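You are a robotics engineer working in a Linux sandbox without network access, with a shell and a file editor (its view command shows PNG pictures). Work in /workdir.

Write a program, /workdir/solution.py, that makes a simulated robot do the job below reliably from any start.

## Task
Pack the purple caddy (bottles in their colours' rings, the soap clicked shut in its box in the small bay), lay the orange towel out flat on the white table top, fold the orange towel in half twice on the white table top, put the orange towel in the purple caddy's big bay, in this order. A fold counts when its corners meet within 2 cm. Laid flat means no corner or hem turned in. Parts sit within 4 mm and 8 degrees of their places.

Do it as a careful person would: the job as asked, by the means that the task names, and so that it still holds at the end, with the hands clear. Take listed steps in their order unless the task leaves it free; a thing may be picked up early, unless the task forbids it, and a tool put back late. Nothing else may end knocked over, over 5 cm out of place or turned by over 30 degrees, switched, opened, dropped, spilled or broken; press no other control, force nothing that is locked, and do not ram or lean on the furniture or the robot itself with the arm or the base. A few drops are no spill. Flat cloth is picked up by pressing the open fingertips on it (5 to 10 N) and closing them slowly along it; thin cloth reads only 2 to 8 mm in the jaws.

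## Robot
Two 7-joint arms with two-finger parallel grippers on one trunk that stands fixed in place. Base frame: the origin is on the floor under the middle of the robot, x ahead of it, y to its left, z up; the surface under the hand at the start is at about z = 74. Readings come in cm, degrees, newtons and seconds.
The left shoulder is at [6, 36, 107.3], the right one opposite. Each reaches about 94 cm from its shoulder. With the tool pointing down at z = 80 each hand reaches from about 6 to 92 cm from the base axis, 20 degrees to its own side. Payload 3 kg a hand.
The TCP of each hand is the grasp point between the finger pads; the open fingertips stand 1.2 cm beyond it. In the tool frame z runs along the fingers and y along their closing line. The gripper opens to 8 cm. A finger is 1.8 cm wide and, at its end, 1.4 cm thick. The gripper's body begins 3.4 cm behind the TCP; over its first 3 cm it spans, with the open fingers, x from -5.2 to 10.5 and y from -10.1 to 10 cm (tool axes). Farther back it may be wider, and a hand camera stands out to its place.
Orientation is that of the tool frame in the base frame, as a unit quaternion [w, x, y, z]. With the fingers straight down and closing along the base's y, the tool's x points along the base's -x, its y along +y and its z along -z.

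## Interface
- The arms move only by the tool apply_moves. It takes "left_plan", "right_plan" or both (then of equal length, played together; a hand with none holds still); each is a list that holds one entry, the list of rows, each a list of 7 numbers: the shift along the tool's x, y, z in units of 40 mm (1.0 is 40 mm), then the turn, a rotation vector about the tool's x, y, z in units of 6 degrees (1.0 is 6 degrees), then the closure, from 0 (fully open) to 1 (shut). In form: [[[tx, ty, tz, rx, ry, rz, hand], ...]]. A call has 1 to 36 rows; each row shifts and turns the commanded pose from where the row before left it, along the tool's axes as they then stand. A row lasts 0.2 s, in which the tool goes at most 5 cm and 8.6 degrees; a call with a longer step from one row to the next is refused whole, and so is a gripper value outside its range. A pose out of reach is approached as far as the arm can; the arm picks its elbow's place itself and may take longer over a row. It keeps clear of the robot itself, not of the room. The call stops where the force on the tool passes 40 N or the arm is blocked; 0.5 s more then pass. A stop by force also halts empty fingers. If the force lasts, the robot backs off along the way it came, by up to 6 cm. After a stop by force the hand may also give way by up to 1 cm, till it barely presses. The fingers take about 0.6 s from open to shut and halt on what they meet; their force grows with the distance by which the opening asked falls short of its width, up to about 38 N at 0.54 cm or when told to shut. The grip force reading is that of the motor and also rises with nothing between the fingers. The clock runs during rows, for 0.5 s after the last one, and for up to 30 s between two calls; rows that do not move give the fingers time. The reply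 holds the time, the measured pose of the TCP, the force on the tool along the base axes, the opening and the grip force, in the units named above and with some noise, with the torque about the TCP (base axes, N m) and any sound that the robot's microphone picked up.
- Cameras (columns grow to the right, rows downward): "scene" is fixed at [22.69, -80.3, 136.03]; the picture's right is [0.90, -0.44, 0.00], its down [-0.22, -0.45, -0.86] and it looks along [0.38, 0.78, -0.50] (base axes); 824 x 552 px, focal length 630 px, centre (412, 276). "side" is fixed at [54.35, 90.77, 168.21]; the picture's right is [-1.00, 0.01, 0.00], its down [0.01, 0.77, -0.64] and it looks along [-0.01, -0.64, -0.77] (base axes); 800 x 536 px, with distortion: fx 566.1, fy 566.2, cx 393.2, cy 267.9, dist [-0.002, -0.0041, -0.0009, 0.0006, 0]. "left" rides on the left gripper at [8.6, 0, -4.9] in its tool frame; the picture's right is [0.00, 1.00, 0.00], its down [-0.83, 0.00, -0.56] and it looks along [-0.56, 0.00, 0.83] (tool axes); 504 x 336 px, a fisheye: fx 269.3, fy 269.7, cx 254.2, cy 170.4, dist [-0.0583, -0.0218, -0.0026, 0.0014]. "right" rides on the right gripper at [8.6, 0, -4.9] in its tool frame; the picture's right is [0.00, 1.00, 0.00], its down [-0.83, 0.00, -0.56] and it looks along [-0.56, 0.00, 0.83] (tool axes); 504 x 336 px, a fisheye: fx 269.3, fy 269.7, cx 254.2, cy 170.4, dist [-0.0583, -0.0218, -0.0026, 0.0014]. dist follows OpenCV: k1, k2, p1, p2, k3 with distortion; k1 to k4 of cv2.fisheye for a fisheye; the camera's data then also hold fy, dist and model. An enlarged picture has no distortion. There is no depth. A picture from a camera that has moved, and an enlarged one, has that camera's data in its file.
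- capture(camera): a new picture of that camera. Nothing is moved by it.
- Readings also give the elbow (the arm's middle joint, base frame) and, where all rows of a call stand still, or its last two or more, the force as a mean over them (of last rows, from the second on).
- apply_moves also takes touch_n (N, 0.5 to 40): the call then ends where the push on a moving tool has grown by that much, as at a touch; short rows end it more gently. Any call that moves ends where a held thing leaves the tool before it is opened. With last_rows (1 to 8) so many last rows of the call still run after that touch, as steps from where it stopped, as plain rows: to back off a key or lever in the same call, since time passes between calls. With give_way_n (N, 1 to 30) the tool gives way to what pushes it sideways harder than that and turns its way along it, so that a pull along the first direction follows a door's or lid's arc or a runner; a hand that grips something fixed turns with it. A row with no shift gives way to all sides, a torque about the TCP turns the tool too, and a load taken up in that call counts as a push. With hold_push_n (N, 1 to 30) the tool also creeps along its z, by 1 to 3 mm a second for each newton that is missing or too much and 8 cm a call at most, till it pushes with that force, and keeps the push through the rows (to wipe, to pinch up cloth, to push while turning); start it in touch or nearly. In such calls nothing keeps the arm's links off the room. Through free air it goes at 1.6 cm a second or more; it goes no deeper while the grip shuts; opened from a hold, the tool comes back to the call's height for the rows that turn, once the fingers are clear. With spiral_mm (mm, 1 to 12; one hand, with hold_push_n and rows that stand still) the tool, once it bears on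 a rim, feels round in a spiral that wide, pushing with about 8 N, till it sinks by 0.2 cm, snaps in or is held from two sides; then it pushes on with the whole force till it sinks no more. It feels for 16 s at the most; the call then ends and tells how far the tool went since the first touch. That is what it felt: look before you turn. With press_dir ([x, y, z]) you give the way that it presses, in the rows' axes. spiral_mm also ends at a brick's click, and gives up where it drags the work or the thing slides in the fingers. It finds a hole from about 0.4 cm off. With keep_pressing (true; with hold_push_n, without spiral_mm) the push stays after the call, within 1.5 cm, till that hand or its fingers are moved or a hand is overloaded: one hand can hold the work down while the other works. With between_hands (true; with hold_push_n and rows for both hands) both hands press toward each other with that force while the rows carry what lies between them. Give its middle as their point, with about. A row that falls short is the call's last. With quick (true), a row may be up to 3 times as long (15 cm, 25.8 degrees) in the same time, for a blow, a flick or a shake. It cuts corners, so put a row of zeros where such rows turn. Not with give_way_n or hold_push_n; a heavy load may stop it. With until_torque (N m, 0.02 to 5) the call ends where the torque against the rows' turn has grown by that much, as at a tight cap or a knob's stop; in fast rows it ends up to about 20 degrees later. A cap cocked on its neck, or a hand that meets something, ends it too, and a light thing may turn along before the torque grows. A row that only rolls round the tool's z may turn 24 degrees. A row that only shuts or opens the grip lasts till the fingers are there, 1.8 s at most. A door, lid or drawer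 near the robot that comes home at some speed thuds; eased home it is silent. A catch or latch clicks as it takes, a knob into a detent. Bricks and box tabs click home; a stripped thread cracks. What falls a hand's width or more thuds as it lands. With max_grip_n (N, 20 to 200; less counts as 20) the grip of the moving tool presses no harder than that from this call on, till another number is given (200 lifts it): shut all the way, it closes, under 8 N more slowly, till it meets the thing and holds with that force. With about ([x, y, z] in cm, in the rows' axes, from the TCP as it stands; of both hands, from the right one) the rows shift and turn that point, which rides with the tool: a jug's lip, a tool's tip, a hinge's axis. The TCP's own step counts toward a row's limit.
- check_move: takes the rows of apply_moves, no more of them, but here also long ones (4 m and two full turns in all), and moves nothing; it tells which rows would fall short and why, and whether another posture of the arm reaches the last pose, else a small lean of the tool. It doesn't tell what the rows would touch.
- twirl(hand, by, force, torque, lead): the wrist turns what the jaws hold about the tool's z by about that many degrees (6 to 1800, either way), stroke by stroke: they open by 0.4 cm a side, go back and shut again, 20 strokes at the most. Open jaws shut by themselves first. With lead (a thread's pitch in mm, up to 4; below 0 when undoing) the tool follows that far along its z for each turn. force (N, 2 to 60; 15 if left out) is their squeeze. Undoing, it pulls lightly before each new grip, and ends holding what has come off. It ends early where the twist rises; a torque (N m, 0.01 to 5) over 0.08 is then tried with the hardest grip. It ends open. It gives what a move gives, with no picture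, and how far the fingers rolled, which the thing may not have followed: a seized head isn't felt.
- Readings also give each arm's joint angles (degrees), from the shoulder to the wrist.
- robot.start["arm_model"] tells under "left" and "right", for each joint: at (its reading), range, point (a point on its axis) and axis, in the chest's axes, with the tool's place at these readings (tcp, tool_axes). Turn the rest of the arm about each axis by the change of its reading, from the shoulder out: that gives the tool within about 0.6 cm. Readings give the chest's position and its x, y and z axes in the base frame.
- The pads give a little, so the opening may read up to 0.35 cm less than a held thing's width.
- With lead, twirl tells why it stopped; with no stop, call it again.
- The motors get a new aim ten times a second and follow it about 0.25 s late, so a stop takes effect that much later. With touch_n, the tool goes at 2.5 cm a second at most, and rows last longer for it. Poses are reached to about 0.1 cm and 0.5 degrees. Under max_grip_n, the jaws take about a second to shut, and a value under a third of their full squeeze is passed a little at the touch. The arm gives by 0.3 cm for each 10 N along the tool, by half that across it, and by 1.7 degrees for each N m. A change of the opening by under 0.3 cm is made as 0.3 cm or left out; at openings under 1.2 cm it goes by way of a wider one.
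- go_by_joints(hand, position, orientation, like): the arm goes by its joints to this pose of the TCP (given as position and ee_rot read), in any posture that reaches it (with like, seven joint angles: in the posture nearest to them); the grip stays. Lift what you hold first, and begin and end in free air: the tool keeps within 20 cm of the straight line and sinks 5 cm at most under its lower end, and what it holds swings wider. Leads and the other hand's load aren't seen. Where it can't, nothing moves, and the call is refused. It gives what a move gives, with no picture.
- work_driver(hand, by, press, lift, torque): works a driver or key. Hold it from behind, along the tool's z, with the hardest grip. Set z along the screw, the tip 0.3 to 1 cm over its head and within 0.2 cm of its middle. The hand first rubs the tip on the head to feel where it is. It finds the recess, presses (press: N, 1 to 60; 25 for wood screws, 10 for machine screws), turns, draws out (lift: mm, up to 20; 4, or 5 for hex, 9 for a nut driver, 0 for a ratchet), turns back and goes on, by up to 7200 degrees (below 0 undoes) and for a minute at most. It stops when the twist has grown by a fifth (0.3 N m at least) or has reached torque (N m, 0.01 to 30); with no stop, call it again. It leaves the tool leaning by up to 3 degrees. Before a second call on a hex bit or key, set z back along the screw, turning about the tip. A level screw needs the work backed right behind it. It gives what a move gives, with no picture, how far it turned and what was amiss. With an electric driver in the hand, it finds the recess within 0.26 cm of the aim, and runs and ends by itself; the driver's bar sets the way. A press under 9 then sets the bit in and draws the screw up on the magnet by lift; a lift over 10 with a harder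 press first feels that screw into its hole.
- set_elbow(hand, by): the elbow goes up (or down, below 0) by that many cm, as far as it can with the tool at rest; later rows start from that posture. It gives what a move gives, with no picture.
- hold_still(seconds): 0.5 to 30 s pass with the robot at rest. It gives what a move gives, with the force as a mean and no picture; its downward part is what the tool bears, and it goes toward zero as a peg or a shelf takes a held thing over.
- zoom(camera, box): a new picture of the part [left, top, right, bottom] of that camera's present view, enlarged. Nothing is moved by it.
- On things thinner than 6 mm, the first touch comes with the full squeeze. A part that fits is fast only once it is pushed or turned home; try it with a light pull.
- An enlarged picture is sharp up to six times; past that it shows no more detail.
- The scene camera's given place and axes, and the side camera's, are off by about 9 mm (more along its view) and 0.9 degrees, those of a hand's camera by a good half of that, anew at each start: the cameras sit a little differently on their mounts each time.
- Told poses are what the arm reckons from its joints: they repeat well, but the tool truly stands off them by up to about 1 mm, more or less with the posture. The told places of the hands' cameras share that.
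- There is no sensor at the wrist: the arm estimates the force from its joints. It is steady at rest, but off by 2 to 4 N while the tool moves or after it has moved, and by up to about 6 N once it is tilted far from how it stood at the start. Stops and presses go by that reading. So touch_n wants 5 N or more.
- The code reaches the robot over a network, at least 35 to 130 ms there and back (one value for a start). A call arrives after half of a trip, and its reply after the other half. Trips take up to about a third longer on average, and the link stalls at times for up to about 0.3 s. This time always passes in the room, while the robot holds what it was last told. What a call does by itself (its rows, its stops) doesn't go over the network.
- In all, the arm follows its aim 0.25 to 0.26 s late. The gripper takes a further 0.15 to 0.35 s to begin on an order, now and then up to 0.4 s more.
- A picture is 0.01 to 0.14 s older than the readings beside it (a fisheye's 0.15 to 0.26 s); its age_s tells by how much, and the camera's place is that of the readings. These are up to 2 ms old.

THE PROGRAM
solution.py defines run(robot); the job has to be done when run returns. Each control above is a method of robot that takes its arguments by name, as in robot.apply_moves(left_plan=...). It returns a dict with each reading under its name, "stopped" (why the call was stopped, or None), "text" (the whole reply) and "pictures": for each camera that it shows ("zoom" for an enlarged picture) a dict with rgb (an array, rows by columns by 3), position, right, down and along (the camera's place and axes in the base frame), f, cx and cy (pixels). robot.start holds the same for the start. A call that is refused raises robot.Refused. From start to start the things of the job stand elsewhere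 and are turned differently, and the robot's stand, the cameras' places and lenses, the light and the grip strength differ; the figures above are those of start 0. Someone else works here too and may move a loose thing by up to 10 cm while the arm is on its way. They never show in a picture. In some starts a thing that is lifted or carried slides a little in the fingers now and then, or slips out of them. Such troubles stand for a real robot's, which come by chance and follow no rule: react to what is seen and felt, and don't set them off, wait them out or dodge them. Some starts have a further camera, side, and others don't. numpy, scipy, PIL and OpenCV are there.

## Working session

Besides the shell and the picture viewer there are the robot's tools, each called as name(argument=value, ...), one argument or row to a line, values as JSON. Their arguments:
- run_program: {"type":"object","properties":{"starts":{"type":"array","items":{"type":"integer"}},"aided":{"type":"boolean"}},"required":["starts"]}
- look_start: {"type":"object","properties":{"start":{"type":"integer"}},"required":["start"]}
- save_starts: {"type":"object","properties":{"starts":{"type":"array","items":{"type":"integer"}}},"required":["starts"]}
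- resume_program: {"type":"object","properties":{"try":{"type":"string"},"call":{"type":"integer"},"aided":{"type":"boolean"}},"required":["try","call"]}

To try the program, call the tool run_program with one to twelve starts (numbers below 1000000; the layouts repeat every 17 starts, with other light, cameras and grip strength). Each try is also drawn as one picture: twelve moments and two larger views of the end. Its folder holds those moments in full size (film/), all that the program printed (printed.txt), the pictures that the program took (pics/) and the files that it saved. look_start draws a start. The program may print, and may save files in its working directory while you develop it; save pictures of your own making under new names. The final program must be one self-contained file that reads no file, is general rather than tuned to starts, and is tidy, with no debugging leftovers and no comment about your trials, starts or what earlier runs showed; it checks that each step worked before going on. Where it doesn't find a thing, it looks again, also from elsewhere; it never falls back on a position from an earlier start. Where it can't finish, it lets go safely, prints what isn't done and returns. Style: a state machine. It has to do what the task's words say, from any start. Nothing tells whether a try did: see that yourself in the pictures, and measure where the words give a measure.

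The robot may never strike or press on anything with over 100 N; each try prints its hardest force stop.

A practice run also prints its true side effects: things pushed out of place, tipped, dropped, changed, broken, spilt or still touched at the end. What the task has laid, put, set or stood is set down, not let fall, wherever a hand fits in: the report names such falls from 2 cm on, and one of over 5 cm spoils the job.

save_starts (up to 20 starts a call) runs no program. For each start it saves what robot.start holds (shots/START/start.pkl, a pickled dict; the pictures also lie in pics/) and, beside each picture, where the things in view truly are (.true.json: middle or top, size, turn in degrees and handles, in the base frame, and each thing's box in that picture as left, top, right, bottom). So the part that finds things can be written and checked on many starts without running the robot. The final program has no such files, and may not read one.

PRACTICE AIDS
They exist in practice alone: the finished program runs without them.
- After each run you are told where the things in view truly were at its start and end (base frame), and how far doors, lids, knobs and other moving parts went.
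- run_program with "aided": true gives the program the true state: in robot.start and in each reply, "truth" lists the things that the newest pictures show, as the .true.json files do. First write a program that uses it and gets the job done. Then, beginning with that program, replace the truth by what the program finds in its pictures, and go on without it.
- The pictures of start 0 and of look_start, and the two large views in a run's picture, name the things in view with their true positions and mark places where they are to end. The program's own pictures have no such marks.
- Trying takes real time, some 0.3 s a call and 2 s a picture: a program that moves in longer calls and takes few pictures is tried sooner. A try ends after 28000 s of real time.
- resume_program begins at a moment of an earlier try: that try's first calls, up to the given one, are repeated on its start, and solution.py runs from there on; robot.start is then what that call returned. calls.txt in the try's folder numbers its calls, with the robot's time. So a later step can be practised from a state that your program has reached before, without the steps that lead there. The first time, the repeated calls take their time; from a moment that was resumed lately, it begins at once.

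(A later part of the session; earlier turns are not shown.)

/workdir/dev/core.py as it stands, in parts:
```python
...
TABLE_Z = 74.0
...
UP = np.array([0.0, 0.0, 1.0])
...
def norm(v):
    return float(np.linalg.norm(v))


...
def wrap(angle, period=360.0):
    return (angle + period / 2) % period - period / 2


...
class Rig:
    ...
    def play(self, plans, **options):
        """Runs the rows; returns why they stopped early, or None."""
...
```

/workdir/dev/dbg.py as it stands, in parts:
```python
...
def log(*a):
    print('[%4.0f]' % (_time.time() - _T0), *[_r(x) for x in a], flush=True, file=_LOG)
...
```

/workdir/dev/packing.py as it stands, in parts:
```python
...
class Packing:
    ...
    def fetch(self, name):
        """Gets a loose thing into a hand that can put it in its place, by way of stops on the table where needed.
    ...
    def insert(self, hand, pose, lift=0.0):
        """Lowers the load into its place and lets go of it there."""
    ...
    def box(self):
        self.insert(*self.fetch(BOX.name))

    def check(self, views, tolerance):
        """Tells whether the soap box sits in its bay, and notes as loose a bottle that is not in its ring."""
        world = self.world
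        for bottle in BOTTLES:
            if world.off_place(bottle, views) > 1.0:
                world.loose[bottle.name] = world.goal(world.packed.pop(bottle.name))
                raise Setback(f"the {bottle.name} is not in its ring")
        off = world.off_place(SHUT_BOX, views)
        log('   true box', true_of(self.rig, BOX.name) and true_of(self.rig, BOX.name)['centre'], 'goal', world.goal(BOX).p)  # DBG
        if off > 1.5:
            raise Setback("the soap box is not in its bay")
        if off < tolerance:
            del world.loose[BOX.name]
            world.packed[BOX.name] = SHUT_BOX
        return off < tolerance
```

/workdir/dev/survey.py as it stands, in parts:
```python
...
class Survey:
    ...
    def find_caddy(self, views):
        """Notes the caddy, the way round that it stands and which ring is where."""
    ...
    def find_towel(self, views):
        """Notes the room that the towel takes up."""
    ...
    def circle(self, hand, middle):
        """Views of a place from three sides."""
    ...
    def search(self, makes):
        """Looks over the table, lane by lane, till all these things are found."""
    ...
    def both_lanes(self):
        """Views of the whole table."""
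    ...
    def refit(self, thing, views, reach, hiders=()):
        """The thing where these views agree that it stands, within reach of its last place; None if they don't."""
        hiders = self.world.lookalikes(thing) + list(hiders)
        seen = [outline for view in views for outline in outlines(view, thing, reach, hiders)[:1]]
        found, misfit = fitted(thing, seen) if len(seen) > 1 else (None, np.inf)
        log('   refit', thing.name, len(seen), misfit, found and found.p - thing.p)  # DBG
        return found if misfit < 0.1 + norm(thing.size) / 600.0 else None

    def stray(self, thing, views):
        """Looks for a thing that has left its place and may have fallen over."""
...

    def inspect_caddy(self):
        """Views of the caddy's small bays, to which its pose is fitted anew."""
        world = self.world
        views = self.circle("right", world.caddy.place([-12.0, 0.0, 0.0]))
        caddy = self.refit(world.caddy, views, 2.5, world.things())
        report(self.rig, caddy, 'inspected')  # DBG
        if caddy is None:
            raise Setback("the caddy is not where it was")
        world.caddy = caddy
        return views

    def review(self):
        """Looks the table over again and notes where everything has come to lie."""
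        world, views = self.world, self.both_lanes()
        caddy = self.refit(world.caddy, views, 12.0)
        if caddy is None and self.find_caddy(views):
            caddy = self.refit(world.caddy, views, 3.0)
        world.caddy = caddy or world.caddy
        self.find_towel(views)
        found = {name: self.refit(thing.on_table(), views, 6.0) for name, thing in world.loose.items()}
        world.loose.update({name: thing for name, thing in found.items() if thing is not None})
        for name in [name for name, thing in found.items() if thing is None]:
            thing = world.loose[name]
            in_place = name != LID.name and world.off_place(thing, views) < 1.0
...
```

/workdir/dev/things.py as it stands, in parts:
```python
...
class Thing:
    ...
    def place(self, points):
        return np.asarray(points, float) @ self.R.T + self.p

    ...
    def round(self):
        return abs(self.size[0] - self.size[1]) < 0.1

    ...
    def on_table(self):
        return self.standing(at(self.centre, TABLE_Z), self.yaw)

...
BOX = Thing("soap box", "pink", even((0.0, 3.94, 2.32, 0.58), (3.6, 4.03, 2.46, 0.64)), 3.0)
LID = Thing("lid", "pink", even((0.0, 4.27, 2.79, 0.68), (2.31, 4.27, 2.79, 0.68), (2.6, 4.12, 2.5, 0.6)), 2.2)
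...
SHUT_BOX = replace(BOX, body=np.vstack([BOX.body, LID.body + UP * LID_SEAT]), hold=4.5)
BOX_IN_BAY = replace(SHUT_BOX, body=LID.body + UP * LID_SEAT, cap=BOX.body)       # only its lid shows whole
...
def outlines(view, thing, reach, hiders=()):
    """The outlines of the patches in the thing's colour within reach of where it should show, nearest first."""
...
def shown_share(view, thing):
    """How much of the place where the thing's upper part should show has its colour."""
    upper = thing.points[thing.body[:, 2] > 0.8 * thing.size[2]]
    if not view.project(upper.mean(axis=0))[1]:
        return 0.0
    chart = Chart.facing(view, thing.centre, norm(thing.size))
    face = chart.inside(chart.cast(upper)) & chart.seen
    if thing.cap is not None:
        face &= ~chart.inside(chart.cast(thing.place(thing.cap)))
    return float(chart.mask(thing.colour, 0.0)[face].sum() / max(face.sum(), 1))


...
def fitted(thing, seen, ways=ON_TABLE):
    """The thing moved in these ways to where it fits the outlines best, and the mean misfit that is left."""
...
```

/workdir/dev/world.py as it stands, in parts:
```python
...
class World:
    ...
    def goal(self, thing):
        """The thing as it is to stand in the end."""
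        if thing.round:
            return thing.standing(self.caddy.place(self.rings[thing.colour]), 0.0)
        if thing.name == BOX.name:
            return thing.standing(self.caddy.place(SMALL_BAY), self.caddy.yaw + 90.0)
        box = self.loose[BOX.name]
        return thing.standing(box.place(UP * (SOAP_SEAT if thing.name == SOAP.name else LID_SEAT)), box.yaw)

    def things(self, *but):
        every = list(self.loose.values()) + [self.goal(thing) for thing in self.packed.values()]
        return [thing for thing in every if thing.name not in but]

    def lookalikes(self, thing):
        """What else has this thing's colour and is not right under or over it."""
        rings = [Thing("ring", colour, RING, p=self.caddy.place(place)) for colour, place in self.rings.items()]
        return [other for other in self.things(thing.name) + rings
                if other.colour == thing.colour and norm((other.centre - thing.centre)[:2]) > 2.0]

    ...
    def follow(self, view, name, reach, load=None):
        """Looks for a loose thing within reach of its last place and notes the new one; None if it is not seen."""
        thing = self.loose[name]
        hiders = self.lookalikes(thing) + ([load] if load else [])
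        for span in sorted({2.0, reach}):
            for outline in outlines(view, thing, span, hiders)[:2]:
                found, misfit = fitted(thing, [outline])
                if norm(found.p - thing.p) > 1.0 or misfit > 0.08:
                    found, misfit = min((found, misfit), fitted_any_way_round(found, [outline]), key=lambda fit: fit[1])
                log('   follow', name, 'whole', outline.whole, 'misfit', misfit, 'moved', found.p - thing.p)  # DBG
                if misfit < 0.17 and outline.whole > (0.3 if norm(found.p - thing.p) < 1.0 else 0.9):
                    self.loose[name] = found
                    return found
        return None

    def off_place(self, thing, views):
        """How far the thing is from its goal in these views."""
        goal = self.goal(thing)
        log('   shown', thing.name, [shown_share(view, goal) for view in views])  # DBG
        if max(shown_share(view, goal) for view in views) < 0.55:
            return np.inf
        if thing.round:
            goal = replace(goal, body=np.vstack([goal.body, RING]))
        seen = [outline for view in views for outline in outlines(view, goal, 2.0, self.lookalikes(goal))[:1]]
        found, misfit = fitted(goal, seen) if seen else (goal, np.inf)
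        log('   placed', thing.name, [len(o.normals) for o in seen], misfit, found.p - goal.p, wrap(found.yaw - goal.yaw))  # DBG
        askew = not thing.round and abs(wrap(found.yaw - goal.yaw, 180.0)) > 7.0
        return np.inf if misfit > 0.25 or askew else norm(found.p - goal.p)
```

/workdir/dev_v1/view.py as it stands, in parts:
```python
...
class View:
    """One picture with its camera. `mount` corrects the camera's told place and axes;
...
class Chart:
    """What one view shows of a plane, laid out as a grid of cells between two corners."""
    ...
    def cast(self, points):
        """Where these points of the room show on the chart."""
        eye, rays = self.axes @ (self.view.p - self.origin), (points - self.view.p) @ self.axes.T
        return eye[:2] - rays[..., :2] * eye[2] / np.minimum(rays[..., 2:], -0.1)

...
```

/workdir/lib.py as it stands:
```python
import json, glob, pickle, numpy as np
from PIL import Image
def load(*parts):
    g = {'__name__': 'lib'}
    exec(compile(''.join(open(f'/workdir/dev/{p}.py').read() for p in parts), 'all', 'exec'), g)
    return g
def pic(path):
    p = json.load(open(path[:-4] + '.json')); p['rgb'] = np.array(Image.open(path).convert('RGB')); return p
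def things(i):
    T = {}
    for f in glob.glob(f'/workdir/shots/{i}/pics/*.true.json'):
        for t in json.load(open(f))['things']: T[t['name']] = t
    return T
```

View /tmp/m.png

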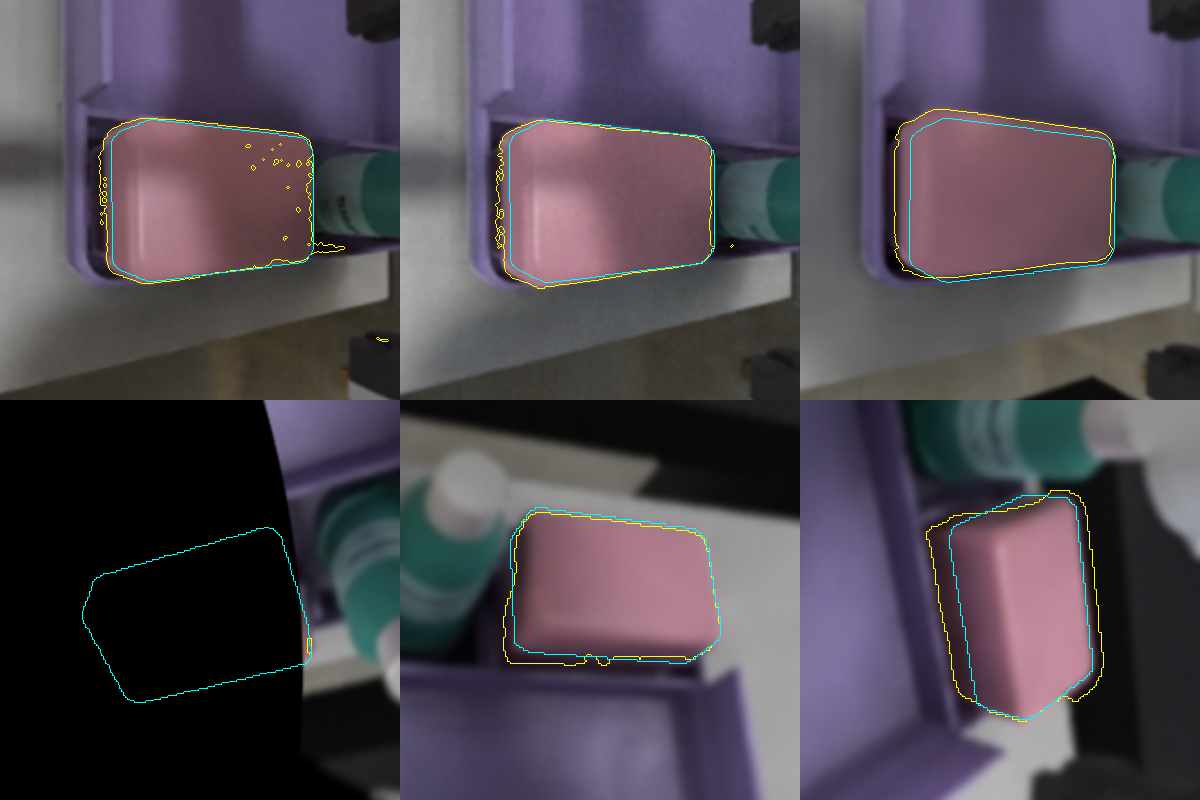

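```bash
cd /workdir && python3 - <<'E'
p='dev/things.py'; s=open(p).read()
s=s.replace("    if thing.cap is not None:\n        face &=","    if thing.round:\n        face &=")
open(p,'w').write(s)
p='dev/world.py'; s=open(p).read()
s=s.replace("""                if misfit < 0.17 and outline.whole""","""                if misfit < allowed and outline.whole""")
s=s.replace("""        hiders = self.lookalikes(thing) + ([load] if load else [])
""","""        hiders = self.lookalikes(thing) + ([load] if load else [])
        allowed = 0.27 if thing.p[2] > TABLE_Z + 0.3 else 0.17          # its colour shines on the walls of a bay
""")
old=s[s.index("    def off_place("):]
new='''    def off_place(self, thing, views, witnesses=1):
        """How far the thing is from its goal, where so many views have to show it. A ring leaves no play."""
        goal = self.goal(thing)
        log('   shown', thing.name, [shown_share(view, goal) for view in views])  # DBG
        if sum(shown_share(view, goal) > 0.72 for view in views) < witnesses:
            return np.inf
        if thing.round:
            return 0.0
        seen = [outline for view in views for outline in outlines(view, goal, 2.0, self.lookalikes(goal))[:1]]
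        found, misfit = fitted(goal, seen) if seen else (goal, np.inf)
        log('   placed', thing.name, [len(o.normals) for o in seen], misfit, found.p - goal.p, wrap(found.yaw - goal.yaw))  # DBG
        return np.inf if misfit > 0.25 or abs(wrap(found.yaw - goal.yaw, 180.0)) > 6.0 else norm(found.p - goal.p)
'''
s=s.replace(old,new); open(p,'w').write(s)
p='dev/survey.py'; s=open(p).read()
old=s[s.index("    def inspect_caddy("):]
new='''    def inspect_caddy(self):
        """Views of the caddy's small bays."""
        return self.circle("right", self.world.caddy.place([-12.0, 0.0, 0.0]))

    def review(self):
        """Looks the table over again and notes where everything has come to lie."""
        world, views = self.world, self.both_lanes()
        caddy = self.refit(world.caddy, views, 12.0)
        if caddy is None and self.find_caddy(views):
            caddy = self.refit(world.caddy, views, 3.0)
        if caddy is not None and norm(caddy.p - world.caddy.p) + abs(wrap(caddy.yaw - world.caddy.yaw)) / 3.0 > 0.6:
            world.caddy = caddy
        self.find_towel(views)
        strays = []
        for name in sorted(world.loose, key=lambda name: name != BOX.name):
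            thing = world.loose[name]
            in_place = name != LID.name and world.off_place(thing, views) < 1.0
            found = world.goal(thing) if in_place else self.refit(thing.on_table(), views, 6.0)
            world.loose[name] = found or thing
            strays += [thing] * (found is None)
        for thing in strays:
            world.loose[thing.name] = self.stray(thing, views)
'''
s=s.replace(old,new); open(p,'w').write(s)
p='dev/packing.py'; s=open(p).read()
s=s.replace('''        self.insert(*self.fetch(BOX.name))
''','''        self.insert(*self.fetch(BOX.name))
        box = self.world.loose[BOX.name]
        self.world.loose[BOX.name] = replace(BOX_IN_BAY, p=box.p, R=box.R)
''')
s=s.replace("world.off_place(bottle, views) > 1.0:","world.off_place(bottle, views, 2) > 0.0:")
s=s.replace("off = world.off_place(SHUT_BOX, views)","off = world.off_place(BOX_IN_BAY, views)")
s=s.replace("world.packed[BOX.name] = SHUT_BOX","world.packed[BOX.name] = BOX_IN_BAY")
open(p,'w').write(s)
E
grep -h "shown" runs/03[78]_start*/log.txt | grep -v "," | awk '{print $NF, $(NF-1)}' | sort | head -8; cat dev/x_cloth.py
```

```text
[0.93] bottle
[0.94] bottle
[0.94] bottle
[0.94] soap
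[0.95] bottle
[0.95] soap
[0.96] bottle
[0.96] bottle

PARK = {h: Pose(np.array([28., 50. * SIDE[h], 108.]), 10. * SIDE[h]) for h in HANDS}
def corners(rig, tag='', cam='scene'):
    t = truth(rig, cam).get('orange towel')
    if t is None:
        t = truth(rig, 'side').get('orange towel')
    if t is None: log(tag, 'no truth'); return None
    log(tag, t['own_corners'], 'open', t.get('lies_open'), 'top', t['top_z'], {k: v for k, v in t.items() if k not in ('own_corners', 'lies_open', 'top_z', 'name', 'corners', 'centre')})
    return np.array(t['own_corners'])

def shot(rig, h, tag=''):
    r = rig.robot.capture(camera=h)
    t = {t['name']: t for t in r.get('truth', [])}.get('orange towel')
    if t: log('   true', tag, t['own_corners'], 'open', t.get('lies_open'), 'top', t['top_z']); rig.true = np.array(t['own_corners'])
    return View(r['pictures'][h])

def pinch(rig, poses, w=6.5, z0=77.5, rows=8, sink=0.25):
    for h in poses: rig.opening[h] = w
    rig.go({h: q.at_height(max(84, min(rig.aim[h].p[2], 90))) for h, q in poses.items()})
    for h in poses: rig.untwist(h)
    rig.go({h: q.at_height(z0) for h, q in poses.items()})
    for h, q in poses.items():
        rig.move({h: q.at_height(75.35)}, 0.35, touch_n=7)
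    st(rig, 'down', poses)
    rig.move({h: rig.aim[h].raised(-sink) for h in poses}); st(rig, 'sunk', poses)
    plans = {h: [[0, 0, 0.001, 0, 0, 0, float(1 - x / 8)] for x in np.linspace(w, 0, rows + 1)[1:]] + [[0.] * 6 + [1.]] for h in poses}
    s = rig.play(plans)
    for h in poses: rig.opening[h] = 0.
    if s:
        st(rig, 'stop', poses); rig.grip({h: 0. for h in poses})
        for h in poses: rig.aim[h] = rig.pose(h)
    st(rig, 'pinched', poses)

def press(rig, P, z0=78., extra=0.1):
    for h in P: rig.opening[h] = 0.
    rig.go({h: P[h].at_height(86) for h in P})
    for h in P: rig.untwist(h)
    rig.go({h: P[h].at_height(z0) for h in P})
    for h in P: rig.move({h: P[h].at_height(75.4)}, 0.35, touch_n=7)
    rig.move({h: rig.aim[h].raised(-extra) for h in P}); st(rig, 'press', P)

def flip(hand, p, yaw, lean=np.zeros(2), pref=0):
    return max([Pose(np.array(p, float), yaw + f, lean) for f in (0, 180)], key=lambda q: -abs(wrap(q.yaw - pref)))

class Towel:
    def __init__(s, view, C):
        s.chart = ch = Chart(C + [-27, 11.7], C + [45, 82], 74.5)
        m, ok = view.sample(view.mask('orange'), ch.points)
        m = cv2.morphologyEx(((m > 0.5) & ok).astype(np.uint8), cv2.MORPH_OPEN, ch.disc(0.3))
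        big = largest_part(cv2.morphologyEx(np.pad(m, 20), cv2.MORPH_CLOSE, ch.disc(2.6))[20:-20, 20:-20] > 0)
        s.mask = ndimage.binary_fill_holes(big)
        s.edge = ch.contour(s.mask); s.pts = ch.xy[s.mask]; s.area = len(s.pts) * 0.04
    def inward(s, p, r=5.0):
        near = s.pts[np.linalg.norm(s.pts - p, axis=1) < r]
        return unit(near.mean(0) - p), len(near) * 0.04 / (np.pi * r * r)
    def extreme(s, d):
        return s.edge[np.argmax(s.edge @ d)]
    def tips(s, r=4.0):
        fill = ndimage.convolve(s.mask.astype(float), s.chart.disc(r) / s.chart.disc(r).sum(), mode='constant')
        ij = np.round((s.edge - s.chart.low) / 0.2).astype(int); f = fill[ij[:, 0], ij[:, 1]]
        out = []
        for k in np.argsort(f):
            if f[k] < 0.42 and all(norm(s.edge[k] - q) > 5 for q, _ in out): out.append((s.edge[k], f[k]))
        return out

def overview(rig, h, xy, C, z=112):
    rig.go({h: [rig.aim[h].at_height(max(95, rig.aim[h].p[2])), Pose(at(xy, z), 0, np.array([-20., 0]))]})
    t = Towel(shot(rig, h, 'over'), C); log('area', t.area, 'tips', [(np.round(p, 1).tolist(), round(float(f), 2)) for p, f in t.tips()])
    return t

def grab_tip(rig, h, t, p, C, depth=4.0):
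    d, _ = t.inward(p)
    g = flip(h, at(p + d * depth, 90), heading(d), pref=-60 * SIDE[h])
    if reach_margin(h, g) < 0: g = replace(g, yaw=g.yaw + 180)
    rig.go({h: [rig.aim[h].at_height(max(rig.aim[h].p[2], 92)), g]})
    t = Towel(shot(rig, h, 'close'), C)
    p2 = min(t.tips(), key=lambda q: norm(q[0] - p))[0]
    d, f = t.inward(p2); log('tip', p, p2, d, f)
    pinch(rig, {h: flip(h, at(p2 + d * depth, 76), heading(d), pref=g.yaw)})
    shot(rig, h, 'pinched')

def watch(rig, h, p):
    s = SIDE[h]
    return Pose(np.array([36., p[1] + 42 * s, 100]), -75. * s, direction(-75. * s) * 40)

def two(rig, x, z, mid, gap, step=3, yaw=-90, **k):
    xs = np.atleast_1d(x); zs = np.atleast_1d(z)
    return rig.move({h: [Pose(np.array([a, mid + SIDE[h] * gap / 2, b], float), yaw * SIDE[h]) for a, b in zip(xs, zs)] for h in HANDS}, step, **k)

def peek(rig, cam, p, r=12, tag=''):
    v = View(rig.robot.start['pictures'][cam] if cam in rig.robot.start.get('pictures', {}) else rig.cams[cam]) if cam in ('scene', 'side') and False else rig.cams[cam]
    c = v.project(np.array(p, float)); s = r * v.focal[0] / norm(np.array(p) - v.p)
    H, W = v.rgb.shape[:2]
    box = [int(max(0, c[0] - s)), int(max(0, c[1] - s * .75)), int(min(W, c[0] + s)), int(min(H, c[1] + s * .75))]
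    r = rig.robot.zoom(camera=cam, box=box)
    t = {t['name']: t for t in r.get('truth', [])}.get('orange towel')
    if t: log('   true', tag, t['own_corners'], 'open', t.get('lies_open'), 'top', t['top_z']); rig.true = np.array(t['own_corners'])

def cams(rig, *names):
    rig.cams = {n: View(rig.robot.capture(camera=n)['pictures'][n]) for n in names}
```

```bash
cd /workdir
cat > /tmp/heaps.py <<'E'
import sys,re,glob,os,json; sys.path.insert(0,'/workdir')
from lib import *
g=load('core','view','things','dbg'); globals().update(g)
out=[]
for i in range(17):
    t=things(i)['orange towel']; c=np.array(t['centre'][:2]) if 'centre' in t else np.mean(t['own_corners'],0)[:2]
    ds=[d for d in sorted(glob.glob('/workdir/runs/03[5-8]_start*')) if int(d.split('start')[1])==i]
    d=ds[-1]; L=open(d+'/log.txt').read()
    best=None
    for f in sorted(glob.glob(d+'/pics/0[0-4]*_[lr]*.png')):
        h='left' if 'left' in f else 'right'
        m=np.array(eval(re.search(r'mount %s (\[.*?\])'%h,L).group(1)))
        v=View(pic(f),m,8.0); ch=Chart(v,c-20,c+20,0.11,UP*75.5)
        s=ch.seen[40:-40,40:-40].mean()*100-norm(v.p[:2]-c)*0.3
        if best is None or s>best[0]: best=(s,ch,v)
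    _,ch,v=best
    im=(ch.rgb*1.2).clip(0,255).astype(np.uint8).copy()
    for k,p in enumerate(t['own_corners']):
        xy=ch.cast(np.array([p],float))[0]; ij=((xy-ch.low)/ch.cell).astype(int)
        cv2.circle(im,(int(ij[1]),int(ij[0])),5,[(255,0,0),(0,200,0),(0,0,255),(255,0,255)][k],2)
    im=np.ascontiguousarray(im[::-1,::-1][:360,:360]); cv2.putText(im,f"{i} top {t['top_z']}",(5,15),0,0.5,(0,0,0),1)
    out.append(im); print(i,np.round(np.array(t['own_corners'])-[*c,74],1).tolist())
out.append(out[0]*0)
Image.fromarray(np.vstack([np.hstack(out[k:k+6]) for k in (0,6,12)])).save('/tmp/m.png')
print(t)
E
python3 /tmp/heaps.py
```

```text
0 [[-4.5, 12.7, 1.6], [0.7, 0.9, 0.3], [7.9, -12.7, 0.3], [-3.8, 7.3, 5.2]]
1 [[-4.6, 12.4, 0.4], [1.6, 0.3, 0.3], [9.1, -12.9, 0.4], [-4.6, 7.8, 3.3]]
2 [[-4.9, 12.0, 0.8], [0.8, 0.8, 0.3], [7.5, -12.6, 0.3], [-4.0, 7.4, 4.4]]
3 [[-6.0, 11.3, 2.2], [1.0, 0.7, 0.3], [8.7, -11.9, 0.3], [-4.6, 7.8, 4.3]]
4 [[-2.1, 12.3, 0.8], [1.7, 1.5, 0.3], [6.2, -12.3, 0.4], [-5.0, 0.9, 0.3]]
5 [[-9.7, 7.8, 1.5], [0.8, 1.4, 0.3], [11.4, -10.0, 0.3], [-5.9, 5.0, 4.8]]
6 [[-6.2, 11.3, 1.8], [0.7, 0.5, 0.3], [9.3, -11.7, 0.4], [-5.1, 7.8, 4.6]]
7 [[-1.8, 12.0, 1.7], [1.3, 0.7, 0.4], [3.7, -14.9, 0.4], [-7.9, 3.5, 0.9]]
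8 [[0.1, 13.5, 0.8], [1.3, 0.6, 0.3], [4.2, -13.9, 0.5], [-6.8, 2.7, 0.3]]
9 [[-7.0, 10.8, 1.2], [1.0, 0.5, 0.3], [9.9, -11.7, 0.3], [-4.7, 6.9, 4.7]]
10 [[-6.9, 9.2, 0.8], [1.0, 1.0, 0.3], [10.1, -11.2, 0.3], [-5.0, 7.5, 4.8]]
11 [[-3.9, 12.4, 0.3], [1.0, 0.3, 0.3], [6.6, -13.3, 0.3], [-3.5, 7.7, 3.7]]
12 [[-0.3, 13.4, 1.1], [1.4, 0.4, 0.3], [5.0, -14.2, 0.3], [-7.6, 1.8, 2.3]]
13 [[-9.3, 7.4, 0.8], [1.0, 1.3, 0.3], [12.4, -8.9, 0.3], [-6.0, 5.8, 6.4]]
14 [[-7.0, 11.0, 1.0], [0.8, 0.6, 0.4], [9.9, -11.7, 0.3], [-4.3, 7.0, 4.8]]
15 [[-0.2, 12.3, 1.7], [0.9, 0.9, 0.3], [3.0, -15.2, 1.0], [-0.5, 9.4, 3.8]]
16 [[-8.3, 8.9, 1.8], [0.9, 1.1, 0.3], [10.9, -10.5, 0.3], [-5.0, 6.8, 5.5]]
{'name': 'orange towel', 'centre': [47.7, -5.3, 76.5], 'corners': [[39.4, 3.6, 75.8], [47.7, -16.3, 74.3], [58.6, -15.8, 74.3], [51.5, 5.2, 74.8]], 'top_z': 80.7, 'own_corners': [[39.4, 3.6, 75.8], [48.6, -4.2, 74.3], [58.6, -15.8, 74.3], [42.7, 1.5, 79.5]], 'lies_open': 0.22, 'box': [22, -51, 157, 108]}
```

View /tmp/m.png

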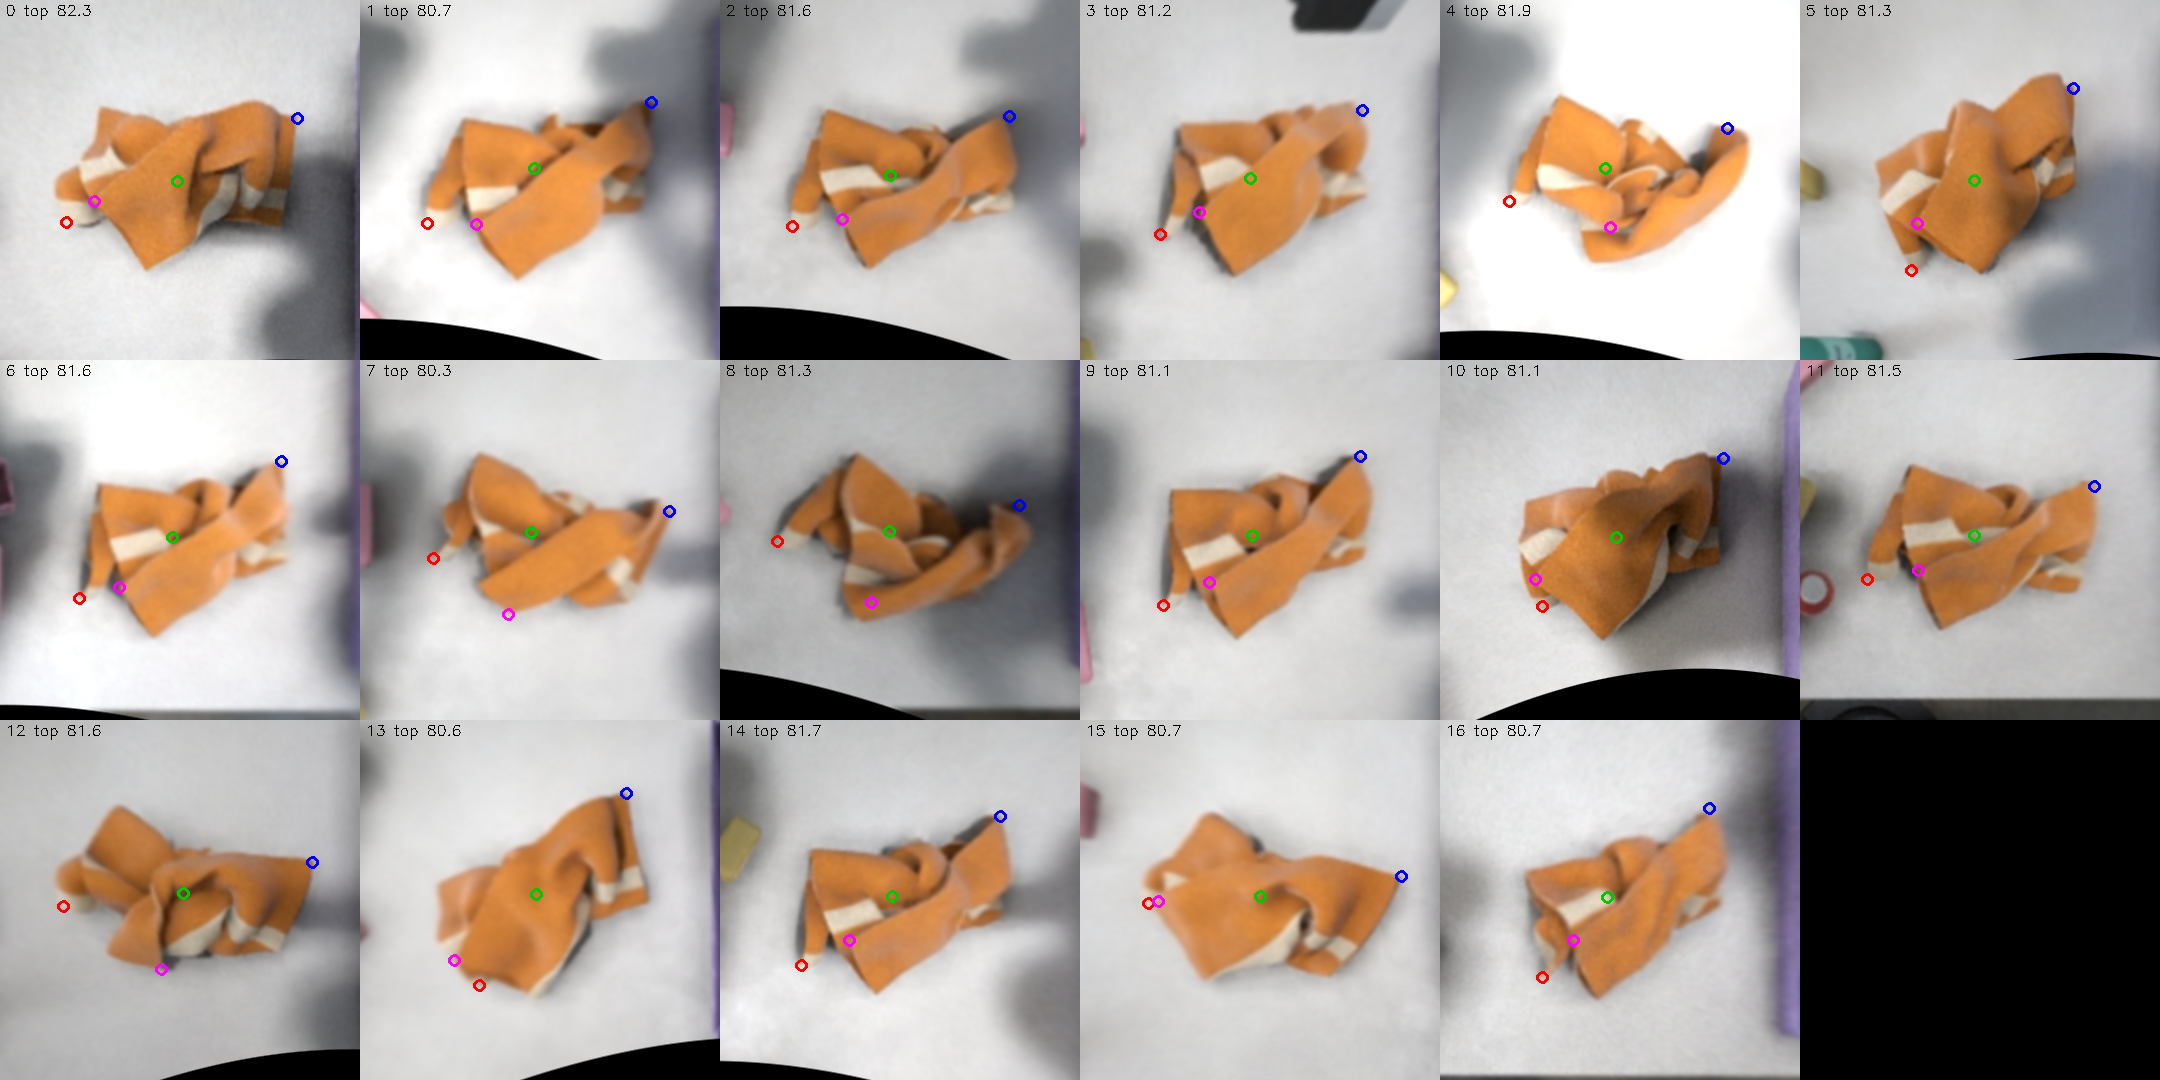

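```bash
cd /workdir && cat > /tmp/cream.py <<'E'
import sys,re,glob,os,json; sys.path.insert(0,'/workdir')
from lib import *
g=load('core','view','things','dbg'); globals().update(g)
out=[]
for i in (0,1,4,8,10,13,19,20,28,33,34,35,40,42,44,46,49,5):
    t=things(i%17)['orange towel']; c=np.array(t['centre'][:2])
    ds=[d for d in sorted(glob.glob('/workdir/runs/03[5-8]_start*')) if int(d.split('start')[1])==i]
    d=ds[-1]; L=open(d+'/log.txt').read()
    best=None
    for f in sorted(glob.glob(d+'/pics/0[0-4]*_[lr]*.png')):
        h='left' if 'left' in f else 'right'
        m=np.array(eval(re.search(r'mount %s (\[.*?\])'%h,L).group(1)))
        v=View(pic(f),m,8.0); ch=Chart(v,c-20,c+20,0.14,UP*75.5)
        s=ch.seen[30:-30,30:-30].mean()*100-norm(v.p[:2]-c)*0.3
        if best is None or s>best[0]: best=(s,ch,v)
    _,ch,v=best
    y=(ch.rgb[...,0]-ch.rgb[...,2])/(ch.rgb[...,0]+ch.rgb[...,2]+1)
    im=np.zeros(y.shape+(3,),np.uint8)
    for lo,col in ((-1,(0,0,120)),(-0.02,(128,128,128)),(0.02,(255,255,255)),(0.04,(0,220,255)),(0.06,(0,200,0)),(0.09,(255,255,0)),(0.15,(255,0,0)),(0.25,(120,60,0))): im[y>lo]=col
    im=np.ascontiguousarray(im[::-1,::-1][:284,:284]); cv2.putText(im,f"{i}",(5,15),0,0.5,(0,0,0),2)
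    out.append(im)
Image.fromarray(np.vstack([np.hstack(out[k:k+6]) for k in (0,6,12)])).save('/tmp/m.png')
E
python3 /tmp/cream.py
```

```text
(no output)
```

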